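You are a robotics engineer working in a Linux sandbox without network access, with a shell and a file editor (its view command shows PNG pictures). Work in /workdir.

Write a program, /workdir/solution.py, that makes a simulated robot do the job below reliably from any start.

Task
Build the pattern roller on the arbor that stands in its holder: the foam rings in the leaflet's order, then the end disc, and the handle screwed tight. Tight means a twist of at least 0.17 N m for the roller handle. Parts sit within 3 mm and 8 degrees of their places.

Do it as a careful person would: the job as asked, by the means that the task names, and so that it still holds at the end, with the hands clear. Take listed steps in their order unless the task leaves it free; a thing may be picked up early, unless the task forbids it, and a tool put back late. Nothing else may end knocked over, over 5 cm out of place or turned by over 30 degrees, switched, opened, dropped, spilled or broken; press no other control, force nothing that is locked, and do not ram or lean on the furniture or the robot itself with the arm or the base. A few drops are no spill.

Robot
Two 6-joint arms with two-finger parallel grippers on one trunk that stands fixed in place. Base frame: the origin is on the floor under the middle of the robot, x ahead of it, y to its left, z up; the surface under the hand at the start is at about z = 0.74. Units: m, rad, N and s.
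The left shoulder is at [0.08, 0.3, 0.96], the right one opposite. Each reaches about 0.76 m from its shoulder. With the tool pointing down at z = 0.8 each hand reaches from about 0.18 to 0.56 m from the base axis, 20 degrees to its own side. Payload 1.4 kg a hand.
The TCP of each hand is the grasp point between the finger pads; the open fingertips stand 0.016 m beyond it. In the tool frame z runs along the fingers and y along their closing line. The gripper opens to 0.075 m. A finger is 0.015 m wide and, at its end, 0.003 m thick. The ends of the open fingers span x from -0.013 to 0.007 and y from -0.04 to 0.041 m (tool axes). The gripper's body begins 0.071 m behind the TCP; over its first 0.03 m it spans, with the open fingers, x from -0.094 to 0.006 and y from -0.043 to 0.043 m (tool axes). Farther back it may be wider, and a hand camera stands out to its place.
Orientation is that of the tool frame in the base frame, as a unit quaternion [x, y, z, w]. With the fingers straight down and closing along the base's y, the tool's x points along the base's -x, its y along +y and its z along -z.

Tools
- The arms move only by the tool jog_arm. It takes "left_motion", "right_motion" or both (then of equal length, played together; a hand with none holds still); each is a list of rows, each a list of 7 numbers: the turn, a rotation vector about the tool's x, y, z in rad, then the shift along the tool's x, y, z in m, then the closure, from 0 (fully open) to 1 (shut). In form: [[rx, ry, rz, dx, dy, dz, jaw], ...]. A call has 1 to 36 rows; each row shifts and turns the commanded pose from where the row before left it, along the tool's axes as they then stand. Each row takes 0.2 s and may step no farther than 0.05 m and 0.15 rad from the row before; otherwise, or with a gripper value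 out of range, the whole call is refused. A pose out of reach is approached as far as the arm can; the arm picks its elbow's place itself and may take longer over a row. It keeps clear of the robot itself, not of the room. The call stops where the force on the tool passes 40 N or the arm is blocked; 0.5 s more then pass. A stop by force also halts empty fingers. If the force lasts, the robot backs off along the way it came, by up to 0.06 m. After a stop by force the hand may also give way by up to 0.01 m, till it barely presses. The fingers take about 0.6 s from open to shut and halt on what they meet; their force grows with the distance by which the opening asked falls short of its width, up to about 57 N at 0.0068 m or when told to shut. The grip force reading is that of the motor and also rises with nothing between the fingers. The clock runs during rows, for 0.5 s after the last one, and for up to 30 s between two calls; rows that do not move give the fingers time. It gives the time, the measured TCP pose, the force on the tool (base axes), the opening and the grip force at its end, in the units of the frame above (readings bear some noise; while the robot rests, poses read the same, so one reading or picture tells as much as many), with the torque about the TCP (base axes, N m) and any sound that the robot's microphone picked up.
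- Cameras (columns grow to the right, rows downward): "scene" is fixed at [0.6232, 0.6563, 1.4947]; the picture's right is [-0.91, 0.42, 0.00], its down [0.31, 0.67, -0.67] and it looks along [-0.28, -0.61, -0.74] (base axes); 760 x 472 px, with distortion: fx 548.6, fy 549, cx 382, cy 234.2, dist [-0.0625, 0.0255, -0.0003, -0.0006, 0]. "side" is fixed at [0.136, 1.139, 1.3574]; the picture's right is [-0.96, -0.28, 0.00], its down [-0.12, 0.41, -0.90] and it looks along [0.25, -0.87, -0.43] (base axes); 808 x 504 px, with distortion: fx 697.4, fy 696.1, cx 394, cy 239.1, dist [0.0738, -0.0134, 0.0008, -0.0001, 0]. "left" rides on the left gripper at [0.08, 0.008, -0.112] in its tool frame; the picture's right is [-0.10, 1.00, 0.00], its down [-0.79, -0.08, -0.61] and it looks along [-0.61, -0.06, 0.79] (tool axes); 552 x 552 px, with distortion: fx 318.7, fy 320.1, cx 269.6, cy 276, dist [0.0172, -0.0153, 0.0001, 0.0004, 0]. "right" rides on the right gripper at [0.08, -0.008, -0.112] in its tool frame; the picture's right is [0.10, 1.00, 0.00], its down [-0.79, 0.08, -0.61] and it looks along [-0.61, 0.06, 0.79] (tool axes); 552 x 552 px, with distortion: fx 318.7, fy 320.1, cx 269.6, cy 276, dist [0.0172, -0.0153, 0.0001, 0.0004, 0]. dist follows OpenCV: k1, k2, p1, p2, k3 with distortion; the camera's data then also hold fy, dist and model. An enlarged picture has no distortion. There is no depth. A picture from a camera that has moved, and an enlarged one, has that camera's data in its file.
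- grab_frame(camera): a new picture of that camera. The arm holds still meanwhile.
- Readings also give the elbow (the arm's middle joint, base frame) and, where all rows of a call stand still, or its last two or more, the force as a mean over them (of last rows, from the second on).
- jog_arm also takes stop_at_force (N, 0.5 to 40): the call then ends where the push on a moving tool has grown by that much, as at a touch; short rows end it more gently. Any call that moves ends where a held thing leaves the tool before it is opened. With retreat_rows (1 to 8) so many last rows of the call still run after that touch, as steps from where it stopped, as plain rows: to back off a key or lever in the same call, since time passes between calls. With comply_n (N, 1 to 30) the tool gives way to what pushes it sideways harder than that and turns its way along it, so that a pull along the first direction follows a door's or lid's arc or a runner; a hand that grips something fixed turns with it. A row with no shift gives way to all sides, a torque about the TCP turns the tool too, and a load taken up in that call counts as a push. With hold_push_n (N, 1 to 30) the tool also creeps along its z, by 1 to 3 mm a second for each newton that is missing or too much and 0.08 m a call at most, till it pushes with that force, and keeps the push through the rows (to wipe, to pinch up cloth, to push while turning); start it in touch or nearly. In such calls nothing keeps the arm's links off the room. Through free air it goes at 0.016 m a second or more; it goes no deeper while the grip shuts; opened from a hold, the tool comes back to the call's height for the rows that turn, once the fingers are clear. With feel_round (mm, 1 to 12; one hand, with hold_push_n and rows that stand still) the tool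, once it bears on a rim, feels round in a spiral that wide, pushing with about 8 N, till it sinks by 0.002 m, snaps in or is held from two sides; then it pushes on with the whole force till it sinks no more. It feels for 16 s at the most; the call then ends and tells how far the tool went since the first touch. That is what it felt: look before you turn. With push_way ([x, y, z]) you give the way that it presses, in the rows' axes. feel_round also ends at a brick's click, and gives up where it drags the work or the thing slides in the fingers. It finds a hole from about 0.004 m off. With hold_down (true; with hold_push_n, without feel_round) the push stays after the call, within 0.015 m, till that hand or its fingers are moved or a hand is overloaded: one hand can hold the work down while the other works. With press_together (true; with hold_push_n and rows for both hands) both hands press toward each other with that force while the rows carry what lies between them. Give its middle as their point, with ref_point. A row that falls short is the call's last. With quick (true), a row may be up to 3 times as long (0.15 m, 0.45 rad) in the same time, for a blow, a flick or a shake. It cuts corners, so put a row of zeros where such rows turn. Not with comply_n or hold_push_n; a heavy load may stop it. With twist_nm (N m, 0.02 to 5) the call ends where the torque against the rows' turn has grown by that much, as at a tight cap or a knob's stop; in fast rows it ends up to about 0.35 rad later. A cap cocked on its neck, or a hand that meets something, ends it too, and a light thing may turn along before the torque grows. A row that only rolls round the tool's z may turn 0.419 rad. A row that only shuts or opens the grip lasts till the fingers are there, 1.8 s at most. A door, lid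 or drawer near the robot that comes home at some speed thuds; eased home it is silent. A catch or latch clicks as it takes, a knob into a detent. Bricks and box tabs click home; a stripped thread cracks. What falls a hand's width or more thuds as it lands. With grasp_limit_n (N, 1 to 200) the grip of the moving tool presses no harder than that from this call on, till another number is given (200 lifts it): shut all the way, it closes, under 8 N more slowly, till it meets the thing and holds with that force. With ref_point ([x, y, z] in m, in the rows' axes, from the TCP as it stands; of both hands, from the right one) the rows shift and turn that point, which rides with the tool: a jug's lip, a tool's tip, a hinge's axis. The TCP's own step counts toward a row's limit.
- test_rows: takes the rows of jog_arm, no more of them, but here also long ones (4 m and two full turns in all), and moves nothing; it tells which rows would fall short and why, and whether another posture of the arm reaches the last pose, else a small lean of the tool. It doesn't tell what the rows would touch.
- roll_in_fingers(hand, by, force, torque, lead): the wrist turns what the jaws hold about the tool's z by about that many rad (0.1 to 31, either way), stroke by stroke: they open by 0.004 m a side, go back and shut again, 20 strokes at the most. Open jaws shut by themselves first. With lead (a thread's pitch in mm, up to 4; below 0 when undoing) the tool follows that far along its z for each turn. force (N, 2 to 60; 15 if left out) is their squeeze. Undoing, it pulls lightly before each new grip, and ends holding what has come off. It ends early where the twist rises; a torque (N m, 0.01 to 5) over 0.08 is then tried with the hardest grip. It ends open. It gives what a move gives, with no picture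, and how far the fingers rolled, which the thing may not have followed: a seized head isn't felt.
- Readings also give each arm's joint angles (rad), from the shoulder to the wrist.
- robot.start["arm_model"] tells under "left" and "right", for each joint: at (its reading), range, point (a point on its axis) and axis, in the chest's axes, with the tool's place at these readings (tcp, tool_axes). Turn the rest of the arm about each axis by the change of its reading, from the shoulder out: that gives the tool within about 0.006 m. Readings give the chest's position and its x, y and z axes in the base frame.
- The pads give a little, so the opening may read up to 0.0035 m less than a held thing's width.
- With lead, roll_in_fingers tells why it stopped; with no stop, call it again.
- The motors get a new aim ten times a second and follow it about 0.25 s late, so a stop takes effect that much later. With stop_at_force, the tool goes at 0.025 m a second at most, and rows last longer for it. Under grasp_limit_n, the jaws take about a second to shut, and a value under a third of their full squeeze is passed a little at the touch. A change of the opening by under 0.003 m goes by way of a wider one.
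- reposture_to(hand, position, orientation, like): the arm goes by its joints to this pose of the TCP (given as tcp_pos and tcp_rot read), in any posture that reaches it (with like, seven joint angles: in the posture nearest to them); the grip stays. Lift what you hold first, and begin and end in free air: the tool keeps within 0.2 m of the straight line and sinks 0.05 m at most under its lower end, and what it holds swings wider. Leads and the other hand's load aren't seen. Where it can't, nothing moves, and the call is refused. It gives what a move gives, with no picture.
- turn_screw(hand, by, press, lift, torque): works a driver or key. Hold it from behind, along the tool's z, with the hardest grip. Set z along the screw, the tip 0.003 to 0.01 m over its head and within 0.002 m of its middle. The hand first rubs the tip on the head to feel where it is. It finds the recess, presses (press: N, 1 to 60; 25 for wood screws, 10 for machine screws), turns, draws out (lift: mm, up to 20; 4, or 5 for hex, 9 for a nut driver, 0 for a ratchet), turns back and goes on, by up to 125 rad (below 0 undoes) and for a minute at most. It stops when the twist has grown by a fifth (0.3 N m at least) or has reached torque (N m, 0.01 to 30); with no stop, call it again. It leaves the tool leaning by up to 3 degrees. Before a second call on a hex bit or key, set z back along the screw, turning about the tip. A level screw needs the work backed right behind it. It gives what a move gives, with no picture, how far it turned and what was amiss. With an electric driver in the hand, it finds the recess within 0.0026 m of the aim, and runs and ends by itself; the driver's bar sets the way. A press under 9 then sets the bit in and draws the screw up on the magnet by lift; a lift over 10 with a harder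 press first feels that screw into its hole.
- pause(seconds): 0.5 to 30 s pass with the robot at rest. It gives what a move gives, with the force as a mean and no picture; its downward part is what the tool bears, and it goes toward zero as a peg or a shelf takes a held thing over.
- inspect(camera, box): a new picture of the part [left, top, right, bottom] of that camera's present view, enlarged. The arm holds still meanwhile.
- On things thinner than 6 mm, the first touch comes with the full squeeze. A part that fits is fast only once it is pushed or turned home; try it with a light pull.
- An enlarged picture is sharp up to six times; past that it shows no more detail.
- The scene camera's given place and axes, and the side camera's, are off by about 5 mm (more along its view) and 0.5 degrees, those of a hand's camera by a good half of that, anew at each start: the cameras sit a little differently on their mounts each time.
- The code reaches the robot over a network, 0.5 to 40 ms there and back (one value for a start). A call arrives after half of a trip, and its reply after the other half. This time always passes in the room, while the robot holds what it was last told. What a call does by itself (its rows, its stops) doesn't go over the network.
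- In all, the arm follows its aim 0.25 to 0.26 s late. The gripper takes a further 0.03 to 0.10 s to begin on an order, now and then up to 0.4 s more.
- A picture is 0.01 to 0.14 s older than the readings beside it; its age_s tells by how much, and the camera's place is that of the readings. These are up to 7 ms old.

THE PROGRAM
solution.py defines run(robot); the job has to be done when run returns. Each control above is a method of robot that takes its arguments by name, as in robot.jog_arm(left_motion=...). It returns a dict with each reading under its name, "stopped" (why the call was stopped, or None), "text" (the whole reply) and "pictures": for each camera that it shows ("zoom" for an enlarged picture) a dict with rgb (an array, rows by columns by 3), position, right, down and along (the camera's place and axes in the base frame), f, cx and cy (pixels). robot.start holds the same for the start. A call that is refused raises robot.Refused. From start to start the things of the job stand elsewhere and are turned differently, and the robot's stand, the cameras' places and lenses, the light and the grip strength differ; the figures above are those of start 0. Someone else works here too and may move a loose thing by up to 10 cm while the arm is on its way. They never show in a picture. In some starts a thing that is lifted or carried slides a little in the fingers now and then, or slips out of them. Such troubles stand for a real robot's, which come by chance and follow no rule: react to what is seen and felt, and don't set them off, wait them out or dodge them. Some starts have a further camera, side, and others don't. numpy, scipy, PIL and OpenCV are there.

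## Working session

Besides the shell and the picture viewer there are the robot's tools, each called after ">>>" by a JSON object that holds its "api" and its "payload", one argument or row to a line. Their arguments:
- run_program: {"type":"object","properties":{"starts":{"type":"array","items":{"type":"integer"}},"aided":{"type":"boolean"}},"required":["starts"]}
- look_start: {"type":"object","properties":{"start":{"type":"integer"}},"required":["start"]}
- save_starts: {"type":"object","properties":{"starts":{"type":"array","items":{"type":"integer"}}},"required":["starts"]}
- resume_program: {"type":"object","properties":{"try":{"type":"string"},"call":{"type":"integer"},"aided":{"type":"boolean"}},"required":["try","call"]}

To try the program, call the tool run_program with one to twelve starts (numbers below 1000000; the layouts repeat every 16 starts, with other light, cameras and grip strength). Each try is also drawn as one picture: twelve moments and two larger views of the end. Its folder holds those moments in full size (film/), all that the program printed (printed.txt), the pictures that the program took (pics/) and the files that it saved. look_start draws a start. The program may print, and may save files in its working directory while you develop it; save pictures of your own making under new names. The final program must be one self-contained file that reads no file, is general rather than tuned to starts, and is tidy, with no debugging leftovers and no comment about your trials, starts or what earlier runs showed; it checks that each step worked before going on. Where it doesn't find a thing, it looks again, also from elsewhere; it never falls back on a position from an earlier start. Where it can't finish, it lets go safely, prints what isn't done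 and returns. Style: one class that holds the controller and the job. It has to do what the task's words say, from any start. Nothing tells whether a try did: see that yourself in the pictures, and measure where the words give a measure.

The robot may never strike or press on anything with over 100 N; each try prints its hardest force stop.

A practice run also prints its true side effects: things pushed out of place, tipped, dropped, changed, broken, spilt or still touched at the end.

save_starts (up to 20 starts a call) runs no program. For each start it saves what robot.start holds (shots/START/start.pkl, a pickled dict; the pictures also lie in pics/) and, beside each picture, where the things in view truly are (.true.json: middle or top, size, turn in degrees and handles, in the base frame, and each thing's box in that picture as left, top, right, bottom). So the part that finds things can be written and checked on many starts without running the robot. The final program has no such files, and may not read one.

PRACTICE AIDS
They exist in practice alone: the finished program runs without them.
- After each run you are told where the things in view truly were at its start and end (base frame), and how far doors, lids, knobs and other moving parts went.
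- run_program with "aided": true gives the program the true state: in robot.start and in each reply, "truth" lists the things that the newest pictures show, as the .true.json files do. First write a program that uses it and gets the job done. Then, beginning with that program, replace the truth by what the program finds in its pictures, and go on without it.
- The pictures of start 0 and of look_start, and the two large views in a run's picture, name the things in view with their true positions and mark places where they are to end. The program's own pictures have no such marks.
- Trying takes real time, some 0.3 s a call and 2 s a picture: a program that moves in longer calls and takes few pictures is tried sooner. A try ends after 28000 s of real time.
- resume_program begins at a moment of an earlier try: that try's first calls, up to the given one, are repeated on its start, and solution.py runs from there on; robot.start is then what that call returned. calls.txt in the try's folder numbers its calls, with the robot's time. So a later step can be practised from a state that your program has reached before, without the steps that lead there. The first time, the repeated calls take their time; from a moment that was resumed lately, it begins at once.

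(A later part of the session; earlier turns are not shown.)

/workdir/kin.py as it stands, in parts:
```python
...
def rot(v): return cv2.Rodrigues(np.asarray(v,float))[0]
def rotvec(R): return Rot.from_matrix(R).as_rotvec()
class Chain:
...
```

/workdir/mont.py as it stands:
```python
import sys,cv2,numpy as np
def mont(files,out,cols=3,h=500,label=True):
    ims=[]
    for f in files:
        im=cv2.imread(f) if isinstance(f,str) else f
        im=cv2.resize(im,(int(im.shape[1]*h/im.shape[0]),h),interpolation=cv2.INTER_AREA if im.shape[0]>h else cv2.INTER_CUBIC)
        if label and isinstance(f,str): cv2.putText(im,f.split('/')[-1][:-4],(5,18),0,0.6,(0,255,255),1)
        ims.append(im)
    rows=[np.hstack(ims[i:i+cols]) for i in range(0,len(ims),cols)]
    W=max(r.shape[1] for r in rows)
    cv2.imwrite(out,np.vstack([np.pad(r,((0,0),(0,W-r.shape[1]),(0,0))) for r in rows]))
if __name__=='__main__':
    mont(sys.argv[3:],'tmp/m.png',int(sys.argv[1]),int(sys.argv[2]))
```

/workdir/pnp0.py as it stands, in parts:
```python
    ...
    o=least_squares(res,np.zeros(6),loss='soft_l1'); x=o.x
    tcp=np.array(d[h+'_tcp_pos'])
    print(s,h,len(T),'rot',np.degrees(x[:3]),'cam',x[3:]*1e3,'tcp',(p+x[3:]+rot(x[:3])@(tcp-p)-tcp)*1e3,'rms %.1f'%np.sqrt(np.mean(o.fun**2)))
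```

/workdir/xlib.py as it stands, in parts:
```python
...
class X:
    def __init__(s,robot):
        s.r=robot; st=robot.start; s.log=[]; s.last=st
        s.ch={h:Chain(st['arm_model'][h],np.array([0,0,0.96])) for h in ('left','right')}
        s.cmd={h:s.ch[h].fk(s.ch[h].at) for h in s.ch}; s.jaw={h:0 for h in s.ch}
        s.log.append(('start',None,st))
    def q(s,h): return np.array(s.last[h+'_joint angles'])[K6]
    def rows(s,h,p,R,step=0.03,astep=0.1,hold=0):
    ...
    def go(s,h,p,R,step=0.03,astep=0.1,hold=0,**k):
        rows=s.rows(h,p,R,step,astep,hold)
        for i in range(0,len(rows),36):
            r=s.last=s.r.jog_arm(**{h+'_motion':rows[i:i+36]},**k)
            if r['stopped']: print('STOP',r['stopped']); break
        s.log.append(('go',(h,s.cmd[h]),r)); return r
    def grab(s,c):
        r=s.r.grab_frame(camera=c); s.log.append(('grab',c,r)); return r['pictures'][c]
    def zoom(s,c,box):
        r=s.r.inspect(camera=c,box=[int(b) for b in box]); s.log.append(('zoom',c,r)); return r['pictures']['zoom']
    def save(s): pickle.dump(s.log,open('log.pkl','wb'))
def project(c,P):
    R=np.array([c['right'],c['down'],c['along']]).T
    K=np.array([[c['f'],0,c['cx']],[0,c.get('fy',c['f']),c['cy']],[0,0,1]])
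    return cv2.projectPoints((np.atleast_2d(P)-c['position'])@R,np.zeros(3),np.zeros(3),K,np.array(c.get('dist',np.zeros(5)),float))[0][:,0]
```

```bash
cd /workdir
cat > vis.py <<'EOF'
from kin import *
def pinhole(pic):
    rgb=pic['rgb']; f=pic['f']
    if 'dist' in pic:
        K=np.array([[f,0,pic['cx']-.5],[0,pic['fy'],pic['cy']-.5],[0,0,1]]); K2=K.copy(); K2[1,1]=f
        rgb=cv2.undistort(rgb,K,np.array(pic['dist'],float),None,K2)
    u,_,vt=np.linalg.svd(np.array([pic['right'],pic['down'],pic['along']]).T)
    return dict(rgb=rgb,f=f,c=np.array([pic['cx'],pic['cy']])-.5,R=u@vt,p=np.array(pic['position']),img=cv2.GaussianBlur(np.sqrt(rgb.astype(np.float32)+4)*16,(0,0),0.7))
def proj(v,R,p,X):
    Y=(X-p)@R; return v['f']*Y[...,:2]/Y[...,2:]+v['c']
def circle(r,z,n=48):
    a=np.arange(n)*2*np.pi/n; return np.c_[r*np.cos(a),r*np.sin(a),a*0+z],np.c_[-np.sin(a),np.cos(a),a*0]
def seg(a,b,n):
    a=np.array(a,float);b=np.array(b,float); t=np.linspace(.15,.85,n)[:,None]; return a+(b-a)*t,np.tile((b-a)/np.linalg.norm(b-a),(n,1))
def cat(L): return np.vstack([l[0] for l in L]),np.vstack([l[1] for l in L])
def square(h,z,n=5):
    c=[(h,h,z),(-h,h,z),(-h,-h,z),(h,-h,z)]; return cat([seg(c[i],c[(i+1)%4],n) for i in range(4)])
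def edges(v,u,nrm,R,step=0.5):
    s=np.arange(-R-1,R+1.01,step); g=(u[:,None]+s[None,:,None]*nrm[:,None]).astype(np.float32)
    pr=cv2.remap(v['img'],g[...,0],g[...,1],cv2.INTER_CUBIC,borderMode=cv2.BORDER_REPLICATE)
    d=np.linalg.norm(pr[:,2:]-pr[:,:-2],axis=2); s=s[1:-1]
    k=np.argmax(d[:,1:-1],1)+1; i=np.arange(len(u)); a,b,c=d[i,k-1],d[i,k],d[i,k+1]
    ok=(b>=a)&(b>=c)
    off=s[k]+step*np.clip(0.5*(a-c)/np.minimum(a-2*b+c,-1e-6),-.5,.5)
    return u+off[:,None]*nrm,b*ok
def normals(v,R,p,P,T):
    u=proj(v,R,p,P); t=proj(v,R,p,P+1e-4*T)-u; t/=np.linalg.norm(t,axis=1)[:,None]; return u,np.c_[t[:,1],-t[:,0]]
HUE={'dotted':188,'ribbed':48,'diamond':330,'striped':265}
def mask(rgb,kind):
    h=cv2.cvtColor(cv2.GaussianBlur(rgb,(0,0),1).astype(np.float32)/255,cv2.COLOR_RGB2HSV)
    return (np.abs((h[...,0]-HUE[kind]+180)%360-180)<(12 if kind=='ribbed' else 22))&(h[...,1]>(0.65 if kind=='ribbed' else 0.35))&(h[...,2]>0.1)
EOF
cat > cal1.py <<'EOF'
from vis import *
import pickle,sys
from scipy.optimize import least_squares
np.set_printoptions(precision=2,suppress=True,linewidth=200)
L=pickle.load(open(sys.argv[1]+'/log.pkl','rb')); st=L[0][2]
rings=[t for t in st['truth'] if 'ring' in t['name']]
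P0,T0=cat([circle(0.0225,0.008,32),square(0.0075,0.008,4)])
out=[];ims=[]
for i,(k,h,r) in enumerate(L):
    if k!='grab': continue
    v=pinhole(r['pictures'][h]); R,p=v['R'],v['p']; rd=L[i-1][2]; tcp=np.array(rd[h+'_tcp_pos'])
    pose=lambda x:(rot(x[:3])@R,tcp+rot(x[:3])@(p-tcp)+x[3:])
    M=[]
    for j,t in enumerate(rings):
        u=proj(v,R,p,np.array(t['centre'])); n,lab,s,c=cv2.connectedComponentsWithStats(mask(v['rgb'],t['name'].split()[0]).astype(np.uint8))
        hull=cv2.contourArea(cv2.convexHull(proj(v,R,p,np.vstack([circle(.023,.008)[0],circle(.023,-.008)[0]])+t['centre']).astype(np.float32)))
        for a in range(1,n):
            if 0.7*hull<s[a,4]<1.3*hull and np.linalg.norm(c[a]-u)<50 and s[a,0]>0 and s[a,1]>0 and s[a,0]+s[a,2]<550: M.append((j,c[a]))
    if len(M)<2: continue
    x=least_squares(lambda x:np.r_[np.concatenate([proj(v,*pose(x),np.array(rings[j]['centre']))-c for j,c in M]),x[:3]/.05,x[3:]/.004],np.zeros(6),loss='soft_l1').x
    P=np.vstack([P0@rot([0,0,np.radians(rings[j]['yaw'])]).T+rings[j]['centre'] for j,_ in M]); T=np.vstack([T0@rot([0,0,np.radians(rings[j]['yaw'])]).T for j,_ in M])
    for rad in (4,3,2,2):
        u,n=normals(v,*pose(x),P,T); e,w=edges(v,u,n,rad); w=w>4
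        o=least_squares(lambda x:np.r_[((proj(v,*pose(x),P)-e)*n).sum(1)*w/0.4,x[:3]/.1,x[3:]/.02],x,loss='cauchy'); x=o.x
    out.append(dict(v={a:b for a,b in v.items() if a not in('rgb','img')},x=x,tcp=tcp,js=np.repeat([j for j,_ in M],len(P0)),k=np.tile(np.arange(len(P0)),len(M)),e=e,n=n,w=w,rd=rd,cmd=L[i-1][1][1],h=h))
    im=v['rgb'][...,::-1].copy()
    for a in proj(v,*pose(x),P): cv2.circle(im,tuple(np.round(a).astype(int).tolist()),0,(0,255,0),1)
    ims.append(im)
pickle.dump((st['arm_model'],rings,out),open(sys.argv[1]+'/cal.pkl','wb'))
from mont import mont
mont(ims[::6][:6],'tmp/m.png',3,480)
print(len(out),[len(set(o['js'])) for o in out])
EOF
python3 cal1.py runs/003_start0
```

```text
33 [5, 6, 4, 4, 3, 5, 4, 3, 4, 5, 5, 5, 3, 3, 6, 4, 4, 2, 5, 3, 3, 4, 2, 3, 4, 4, 2, 2, 2, 4, 4, 3, 4]
```

View /workdir/tmp/m.png

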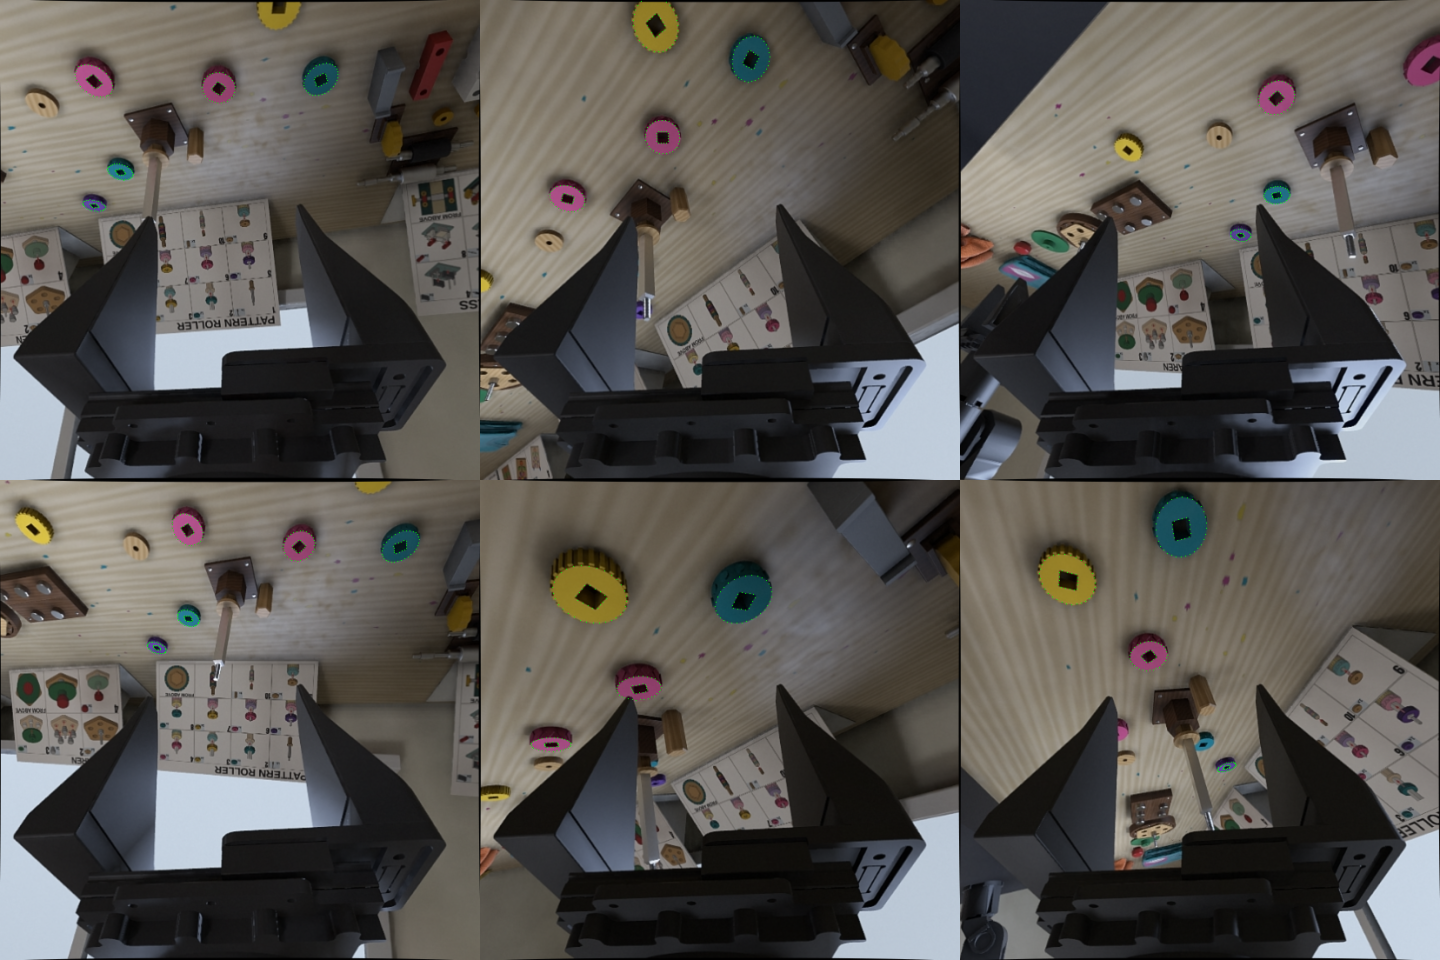

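```bash
cd /workdir; cat > cal2.py <<'EOF'
from vis import *
import pickle,sys
from scipy.optimize import least_squares
np.set_printoptions(precision=2,suppress=True,linewidth=200)
am,rings,D=pickle.load(open(sys.argv[1]+'/cal.pkl','rb'))
def pts(g,d):
    P0,_=cat([circle(0.0225+g[0],0.008,32),square(0.0075+g[1],0.008,4)])
    A=np.array([P0@rot([0,0,np.radians(t['yaw'])+g[2+3*j+2]]).T+t['centre']+np.r_[g[2+3*j:4+3*j],0] for j,t in enumerate(rings)])
    return A[d['js'],d['k']]
def pose(d,x): return rot(x[:3])@d['v']['R'],d['tcp']+rot(x[:3])@(d['v']['p']-d['tcp'])+x[3:]
def res(d,ps,P): return ((proj(d['v'],*ps,P)-d['e'])*d['n']).sum(1)*d['w']/0.3
g=np.zeros(23)
for it in range(8):
    for d in D:
        P=pts(g,d); o=least_squares(lambda x:res(d,pose(d,x),P),d['x'],loss='cauchy'); d['x']=o.x; d['H']=o.jac.T@o.jac; d['mad']=np.median(np.abs(o.fun[d['w']]))*0.3
    g=least_squares(lambda g:np.r_[np.concatenate([res(d,pose(d,d['x']),pts(g,d)) for d in D]),g[2:]/np.tile([1e-4,1e-4,.005],7)],g,loss='cauchy').x
print('geom',g[:2]*1e3,g[2:].reshape(-1,3)[:,:2].ravel()*1e3)
pickle.dump((am,D),open(sys.argv[1]+'/cal2.pkl','wb'))
for d in D[::3]: print(np.degrees(d['x'][:3]),d['x'][3:]*1e3,'sd',np.sqrt(np.diag(np.linalg.inv(d['H'])))*1e3,'%.2f'%d['mad'])
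EOF
python3 cal2.py runs/003_start0
cat > cal3.py <<'EOF'
from vis import *
import pickle,sys
from scipy.optimize import least_squares
np.set_printoptions(precision=2,suppress=True,linewidth=200)
am,DD=pickle.load(open(sys.argv[1]+'/cal2.pkl','rb'))
for h in ('left','right'):
  D=[d for d in DD if d['h']==h and d['mad']<0.25 and len(set(d['js']))>=3]
  if not D: continue
  c=Chain(am[h],np.array([0,0,.96]))
  def grav(q):
    R=np.eye(3); t=np.zeros(3); P=[];A=[]
    for i in range(6):
        P.append(R@c.pt[i]+t); A.append(R@c.ax[i]); Ri=rot(c.ax[i]*(q[i]-c.at[i])); t=t+R@(c.pt[i]-Ri@c.pt[i]); R=R@Ri
    tcp=R@c.tcp+t; com=[P[1],(P[1]+P[2])/2,(P[2]+P[3])/2,(P[3]+P[4])/2,P[5],P[5]+(tcp-P[5])*0.35]; m=[.1,1.47,.98,.47,.4,.7]
    return np.array([sum(m[k]*A[i]@np.cross(com[k]-P[i],[0,0,-9.81]) for k in range(i,6)) for i in range(6)])
  for d in D:
    rd=d['rd']; d['Rt']=Rot.from_quat(rd[h+'_tcp_rot']).as_matrix(); d['q']=np.array(rd[h+'_joint angles'])[[0,1,3,4,5,6]]; d['g']=grav(d['q']); d['lag']=c.ik(*d['cmd'],d['q'])[0]-d['q']
    d['L']=np.linalg.cholesky(np.linalg.inv(np.linalg.inv(d['H'])*4+np.diag([5e-4]*3+[2e-4]*3)**2)).T
  def err(x,d):
    dq=x[:6]+x[12:18]*d['g']+x[18:24]*np.tanh(d['g']/0.05)+x[24:30]*d['lag']/0.02+x[30:36]*(d['q']-c.at)
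    p0,R0=c.fk(d['q']); p,R=c.fk(d['q']+dq)
    p=rot(x[36:39])@(p-c.pt[0])+c.pt[0]+x[39:42]; R=rot(x[36:39])@R
    Rc=R@rot(x[6:9])@R0.T@d['v']['R']; pc=p+R@(R0.T@(d['v']['p']-p0)+x[9:12])
    w=Rc@d['v']['R'].T
    return np.r_[rotvec(w),pc-d['tcp']-w@(d['v']['p']-d['tcp'])]-d['x']
  for name,on in [('off',[0,1]),('+compl',[0,1,2]),('+play',[0,1,3]),('+lag',[0,1,4]),('+gain',[0,1,5]),('+base',[0,1,6]),('compl+play',[0,1,2,3]),('all',[0,1,2,3,4,5,6])]:
    sd=np.r_[[.05]*6,[.005]*3,[.003]*3,[.01]*6,[.01]*6,[.01]*6,[.02]*6,[.01]*3,[.005]*3]; sd=sd*np.repeat([1 if i in on else 1e-6 for i in range(7)],6)
    o=least_squares(lambda z:np.r_[np.concatenate([d['L']@err(z*sd,d) for d in D]),z],np.zeros(42),loss='soft_l1')
    E=np.array([err(o.x*sd,d) for d in D]); print(h,len(D),name,'cost %.0f'%o.cost,'rms',np.sqrt((E**2).mean(0))*1e3)
    if name in('off','compl+play','all'): print((o.x*sd*1e3).reshape(-1,6)[on])
  print(np.array([d['g'] for d in D]).mean(0),np.array([d['g'] for d in D]).std(0))
EOF
python3 cal3.py runs/003_start0
```

```text
geom [ 0.02 -0.32] [-0.12  0.08 -0.    0.    0.53 -0.07  0.08  0.04 -0.38 -0.03 -0.09 -0.08 -0.01  0.33]
[-1.71 -3.56 -2.32] [-0.67  1.01  0.73] sd [1.02 1.42 0.65 0.47 0.41 0.24] 0.16
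[-2.86 -2.58 -1.86] [-2.65 -2.   -3.52] sd [2.   3.04 0.91 0.77 0.67 0.33] 0.15
[-2.3  -3.64 -2.01] [ 1.12  0.05 -3.95] sd [2.03 5.99 0.48 1.55 0.55 0.35] 0.13
[-2.41 -3.32 -2.23] [-2.26 -2.99 -1.76] sd [1.16 1.67 0.56 0.51 0.47 0.29] 0.17
[-3.11 -2.24 -2.24] [-5.24 -6.99 -2.35] sd [3.77 5.18 0.89 0.93 1.18 2.04] 0.15
[-1.23 -4.32 -2.12] [2.05 0.06 1.41] sd [1.42 1.25 0.72 0.44 0.37 0.32] 0.15
[-2.04 -3.43 -2.39] [-3.02 -1.93  0.78] sd [1.1  1.48 0.67 0.52 0.53 0.33] 0.16
[-1.8  -4.46 -1.98] [ 3.92 -0.62 -4.89] sd [1.31 4.21 0.53 0.99 0.29 0.37] 0.14
[ 0.34 -4.73 -2.15] [5.98 3.79 3.23] sd [0.56 1.2  0.49 0.16 0.09 0.17] 0.16
[-1.34 -3.97 -1.81] [ 1.5   3.4  -2.61] sd [3.39 4.79 1.49 0.65 0.55 0.17] 0.10
[-0.03 -5.   -2.  ] [ 6.36 -0.44  2.3 ] sd [1.27 2.09 0.55 0.44 0.2  0.22] 0.16
left 28 off cost 460 rms [5.14 8.03 2.5  2.5  2.85 2.22]
[[  0.47 -38.96  42.26 -72.41 -26.27 -31.19]
 [  4.69   5.29   0.07   4.98   3.69  -0.78]]
left 28 +compl cost 364 rms [4.54 8.27 2.42 2.45 2.93 1.42]
left 28 +play cost 438 rms [5.44 7.83 2.25 2.47 2.96 2.24]
left 28 +lag cost 353 rms [3.87 7.46 2.1  2.26 2.78 1.85]
left 28 +gain cost 284 rms [4.35 8.63 3.98 2.31 2.23 1.53]
left 28 +base cost 199 rms [3.75 3.12 2.15 0.82 0.66 0.69]
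left 28 compl+play cost 362 rms [4.72 8.36 2.34 2.51 2.95 1.41]
[[ -3.4  -58.92  48.03 -70.89 -33.55 -35.34]
 [ -0.79   6.61  -0.05   3.84   3.36  -0.35]
 [  0.     3.23  -0.82  -0.03  13.09  -0.17]
 [  0.    -1.54   1.4   -0.08   1.6   -3.09]]
left 28 all cost 64 rms [1.95 2.68 1.32 0.63 0.53 0.5 ]
[[ -1.78 -15.29  14.42 -75.08 -31.   -33.49]
 [  0.73   7.25  -0.53  -1.01   5.3    3.88]
 [ -0.     2.61  -1.35   5.33   0.19  -0.2 ]
 [ -0.    -0.59   0.55   3.89   1.18  -3.53]
 [ -6.41  -0.25  -0.2   -0.62  -3.73  -1.68]
 [ -0.5  -12.63   0.84   2.08  -3.     0.39]
 [  1.19 -13.82   0.07 -15.41   2.49  -0.44]]
[0.   5.29 5.34 0.42 0.03 0.  ] [0.   1.29 0.19 0.19 0.1  0.01]
```

```bash
cd /workdir; cat > solution.py <<'EOF'
import sys; sys.path.insert(0,'/workdir')
from xlib import *
def run(robot):
    x=X(robot); P=robot.start['pictures']
    def z(c,pt,size,cam=None):
        cam=cam or P[c]; u=project(cam,np.array(pt,float))[0]; s=size*cam['f']/np.linalg.norm(np.array(pt)-cam['position'])/2
        H,W=cam['rgb'].shape[:2]
        return x.zoom(c,np.clip([u[0]-s,u[1]-s,u[0]+s,u[1]+s],0,[W,H,W,H]))
    for c in ('scene','side'):
        for pt in ([.46,.1,.915],[.46,.1,.79],[.371,-.04,.745],[.484,.155,.77],[.431,.355,.748],[.407,.217,.748]): z(c,pt,0.1)
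    for h in ('left','right'): x.zoom(h,[150,150,400,400])
    p=np.array([0.42,0.33,0.95]); y=P['side']['position']-p-[0,0,.05]; y/=np.linalg.norm(y); zz=np.array([0,0,-1.]); zz-=y*(y@zz); zz/=np.linalg.norm(zz)
    R=np.c_[np.cross(y,zz),y,zz]
    x.go('left',p,R,hold=2); z('side',p-zz*0.08,0.26); z('side',p-zz*0.03,0.11)
    x.go('left',p,R@rot([0,0,np.pi/2]),hold=2); z('side',p-zz*0.08,0.26); z('side',p-zz*0.03,0.11)
    for j in (0.4,1):
        x.jaw['left']=j; r=x.go('left',*x.cmd['left'],hold=3); print(r['left_gripper_width'],r['left_grip_force']); z('side',p-zz*0.03,0.11); x.zoom('left',[150,150,400,400]); x.grab('left')
    x.save()
EOF
```

```text
(no output)
```

>>> {"api": "run_program", "payload": {
  "starts": [0],
  "aided": true
}}

```text
start 0: the program ran to its end; ended at 10 s after 28 calls; force stops 0; side effects: none; picture: runs/004_start0/film.png
truly, at the start (base frame, m): dotted ring middle [0.431, 0.355, 0.748], turned 107.0 degrees; ribbed ring middle [0.311, -0.186, 0.748], turned -170.0 degrees; diamond pattern ring middle [0.407, 0.217, 0.748], turned -142.0 degrees; striped ring middle [0.604, -0.129, 0.748], turned 175.0 degrees; diamond pattern ring middle [0.356, 0.06, 0.748], turned -165.0 degrees; ribbed ring middle [0.332, 0.307, 0.748], turned 166.0 degrees; dotted ring middle [0.522, -0.01, 0.748], turned 173.0 degrees; end disc middle [0.371, -0.04, 0.745], turned -26.0 degrees; roller handle middle [0.484, 0.155, 0.77], turned 119.0 degrees; ball castor middle [0.4, -0.31, 0.759], turned 90.0 degrees; ball castor middle [0.4, -0.254, 0.759], turned 90.0 degrees; ball castor middle [0.46, -0.282, 0.759], turned 90.0 degrees; ball castor middle [0.4, -0.366, 0.759], turned 90.0 degrees; ball castor middle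 [0.46, -0.338, 0.759], turned 90.0 degrees; baren sole middle [0.45, -0.5, 0.784], turned -90.0 degrees; roller arbor middle [0.46, 0.1, 0.847], turned -90.0 degrees
truly, at the end (base frame, m): dotted ring middle [0.431, 0.355, 0.748], turned 107.0 degrees; ribbed ring middle [0.311, -0.186, 0.748], turned -170.0 degrees; diamond pattern ring middle [0.407, 0.217, 0.748], turned -142.0 degrees; striped ring middle [0.604, -0.129, 0.748], turned 175.0 degrees; diamond pattern ring middle [0.356, 0.06, 0.748], turned -165.0 degrees; ribbed ring middle [0.332, 0.307, 0.748], turned 166.0 degrees; dotted ring middle [0.522, -0.01, 0.748], turned 173.0 degrees; end disc middle [0.371, -0.04, 0.745], turned -26.0 degrees; roller handle middle [0.484, 0.155, 0.77], turned 119.0 degrees; ball castor middle [0.4, -0.31, 0.759], turned 90.0 degrees; ball castor middle [0.4, -0.254, 0.759], turned 90.0 degrees; ball castor middle [0.46, -0.282, 0.759], turned 90.0 degrees; ball castor middle [0.4, -0.366, 0.759], turned 90.0 degrees; ball castor middle [0.46, -0.338, 0.759], turned 90.0 degrees; bed rest middle [0.455, 0.44, 0.763], turned 0.0 degrees; baren sole middle [0.45, -0.5, 0.784], turned -90.0 degrees
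0.0449 0.0
0.0 39.8
```

```bash
cd /workdir; R=$(ls -d runs/* | tail -1); ls $R/pics/*.png | tail -12; python3 mont.py 2 450 $(ls $R/pics/*_zoom.png | tail -8 | sed -n '1p;2p;3p;4p;7p;6p')
```

```text
runs/004_start0/pics/013_zoom.png
runs/004_start0/pics/014_zoom.png
runs/004_start0/pics/016_zoom.png
runs/004_start0/pics/017_zoom.png
runs/004_start0/pics/020_zoom.png
runs/004_start0/pics/021_zoom.png
runs/004_start0/pics/023_zoom.png
runs/004_start0/pics/024_zoom.png
runs/004_start0/pics/025_left.png
runs/004_start0/pics/027_zoom.png
runs/004_start0/pics/028_zoom.png
runs/004_start0/pics/029_left.png
```

View /workdir/tmp/m.png

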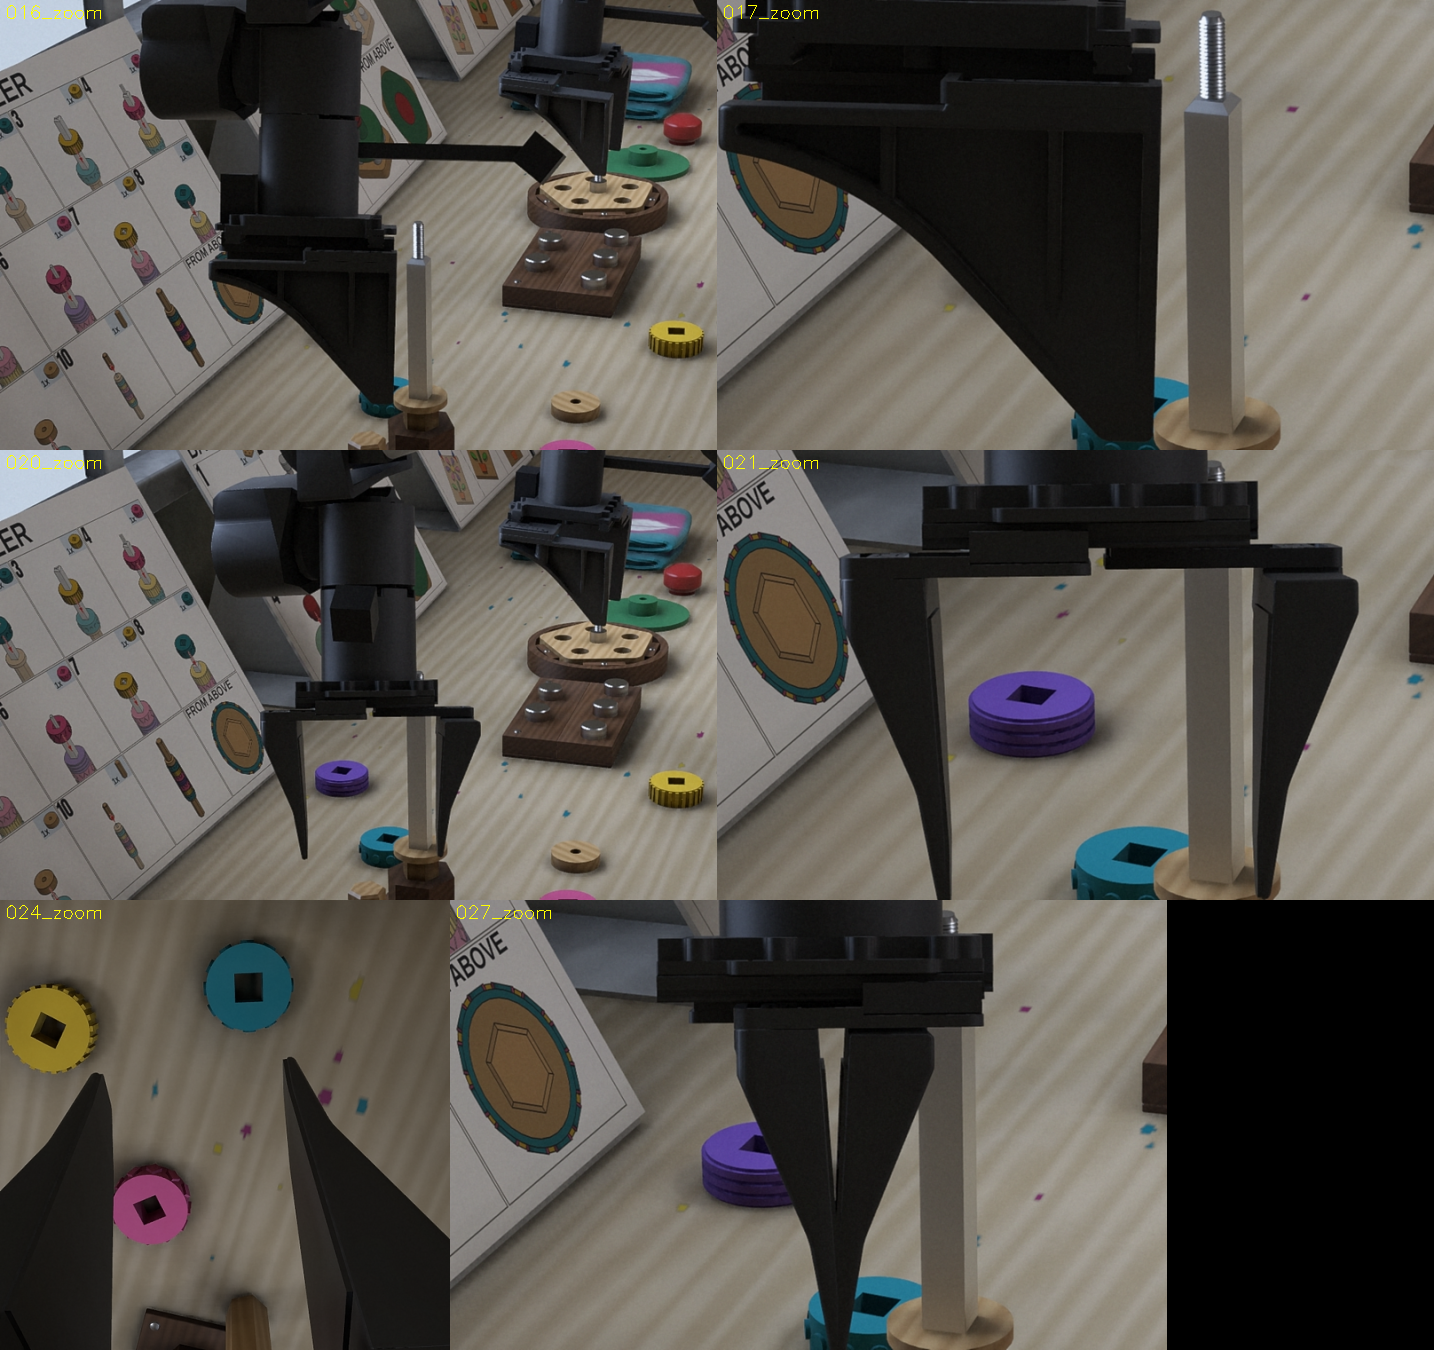

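```bash
cd /workdir
cat > geo1.py <<'EOF'
from vis import *
import pickle
L=pickle.load(open('runs/004_start0/log.pkl','rb'))
Z=[pinhole(r['pictures']['zoom']) for k,c,r in L if k=='zoom']
def sheet(v,c,z0,z1,w,s=1e-4):
    d=v['p']-c; e=np.cross([0,0,1],d); e/=np.linalg.norm(e)
    a=np.arange(-w,w,s); z=np.arange(z1,z0,-s); X=np.array([c[0],c[1],0])+a[None,:,None]*e+z[:,None,None]*np.array([0,0,1])
    u=proj(v,v['R'],v['p'],X).astype(np.float32); im=cv2.remap(v['rgb'][...,::-1],u[...,0],u[...,1],cv2.INTER_CUBIC)
    return im
from mont import mont
ims=[]
for i in (6,7,9,0,1,2):
    im=Z[i]['rgb'][...,::-1]; W=im.shape[1]; ims.append(np.clip((im[:,W//2-220:W//2+220]/255.)**0.7*300,0,255).astype(np.uint8)); print(i,im.shape,W//2-220,Z[i]['f'])
cv2.imwrite('tmp/m.png',np.vstack([np.hstack(ims[:3]),np.hstack(ims[3:])]))
EOF
python3 geo1.py
```

```text
6 (507, 808, 3) 184 5882.0
7 (507, 808, 3) 184 6192.0
9 (507, 808, 3) 184 5981.8
0 (473, 760, 3) 160 3861.3
1 (473, 760, 3) 160 4314.9
2 (473, 760, 3) 160 4984.1
```

View /workdir/tmp/m.png

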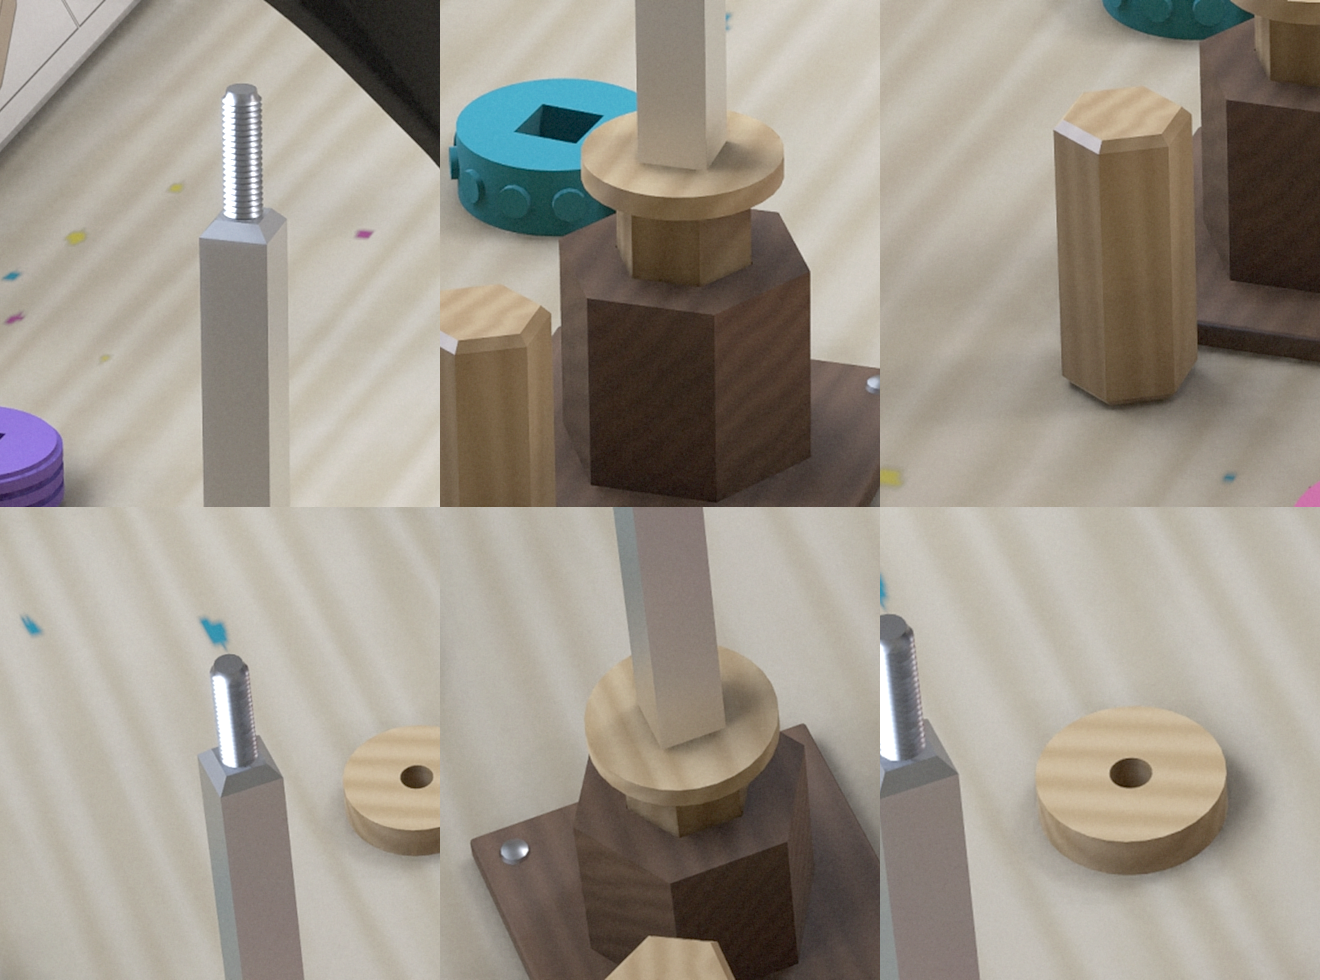

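```bash
cd /workdir
cat > col1.py <<'EOF'
from vis import *
import pickle,json
np.set_printoptions(precision=2,suppress=True,linewidth=200)
from collections import defaultdict
S=defaultdict(list); ims=[]
for s in range(20):
  d=pickle.load(open(f'shots/{s}/start.pkl','rb'))
  for c in ('scene','left','right','side'):
    rgb=d['pictures'][c]['rgb']; L=np.log(cv2.GaussianBlur(rgb.astype(np.float32),(0,0),1)+4)
    bg=np.log(cv2.medianBlur(rgb,101).astype(np.float32)+4); D=L-bg
    hsv=cv2.cvtColor(cv2.GaussianBlur(rgb,(0,0),1).astype(np.float32)/255,cv2.COLOR_RGB2HSV)
    for t in json.load(open(f'shots/{s}/pics/000_{c}.true.json'))['things']:
        if 'box' not in t or min(t['box'])<0 or t['box'][2]>=rgb.shape[1] or t['box'][3]>=rgb.shape[0]: continue
        if not any(k in t['name'] for k in('ring','disc','roller handle')): continue
        l,tp,r,b=t['box']; w=(r-l)//5; h=(b-tp)//5; sl=np.s_[tp+h:b-h,l+w:r-w]
        m=lambda a:np.median(a[sl])
        S[t['name']].append([m(hsv[...,0]),m(hsv[...,1]),m(hsv[...,2]),m(D[...,0]-D[...,2]),m(D[...,0]-D[...,1]),m(D[...,1]),m(bg[...,0]-bg[...,2]),m(bg[...,0]-bg[...,1])])
    if c=='scene' and s in(2,7,9,12): ims.append(np.clip(np.dstack([-(D[...,1])*200,(D[...,0]-D[...,1])*900,(D[...,0]-D[...,2])*500]),0,255).astype(np.uint8))
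for k,v in S.items(): print(k,len(v)); print(np.percentile(v,[5,15,50,85,95],axis=0))
from mont import mont
mont(ims,'tmp/m.png',2,420)
EOF
python3 col1.py
```

```text
dotted ring 130
[[182.05   0.63   0.2   -1.44  -1.18  -0.71   0.12   0.04]
 [185.95   0.67   0.27  -1.42  -1.16  -0.46   0.16   0.06]
 [189.9    0.7    0.35  -1.36  -1.11  -0.21   0.23   0.1 ]
 [191.93   0.74   0.46  -1.28  -1.06  -0.14   0.33   0.15]
 [193.76   0.75   0.52  -1.16  -0.94  -0.08   0.4    0.17]]
ribbed ring 123
[[40.81  0.67  0.28  0.85  0.06 -0.49  0.15  0.05]
 [42.09  0.71  0.36  0.93  0.06 -0.18  0.19  0.07]
 [45.56  0.74  0.5   1.    0.08  0.04  0.27  0.11]
 [47.77  0.79  0.64  1.09  0.11  0.15  0.37  0.15]
 [48.85  0.82  0.71  1.17  0.14  0.19  0.43  0.18]]
diamond pattern ring 127
[[324.35   0.53   0.3    0.06   0.58  -1.22   0.14   0.06]
 [328.97   0.55   0.38   0.07   0.65  -0.85   0.18   0.08]
 [334.07   0.57   0.5    0.11   0.69  -0.54   0.25   0.12]
 [339.33   0.61   0.64   0.21   0.73  -0.43   0.33   0.18]
 [342.34   0.65   0.7    0.3    0.83  -0.35   0.41   0.2 ]]
striped ring 64
[[254.77   0.46   0.22  -0.7    0.17  -1.25   0.1    0.04]
 [257.04   0.52   0.31  -0.68   0.2   -1.01   0.14   0.06]
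 [261.81   0.54   0.4   -0.64   0.23  -0.7    0.22   0.1 ]
 [267.18   0.57   0.48  -0.53   0.27  -0.56   0.32   0.14]
 [270.99   0.58   0.58  -0.42   0.31  -0.51   0.43   0.18]]
end disc 64
[[26.97  0.3   0.37  0.15  0.07 -0.17  0.15  0.05]
 [29.31  0.32  0.4   0.17  0.08 -0.1   0.18  0.07]
 [31.97  0.39  0.54  0.22  0.09 -0.03  0.26  0.11]
 [34.5   0.45  0.64  0.24  0.1   0.03  0.35  0.14]
 [35.44  0.47  0.67  0.25  0.1   0.04  0.38  0.16]]
roller handle 62
[[28.24  0.42  0.24  0.27  0.11 -0.83  0.14  0.05]
 [29.16  0.45  0.27  0.32  0.13 -0.72  0.19  0.07]
 [31.12  0.52  0.36  0.41  0.16 -0.42  0.26  0.11]
 [32.94  0.57  0.45  0.53  0.2  -0.21  0.34  0.15]
 [34.6   0.6   0.51  0.57  0.21 -0.15  0.42  0.18]]
```

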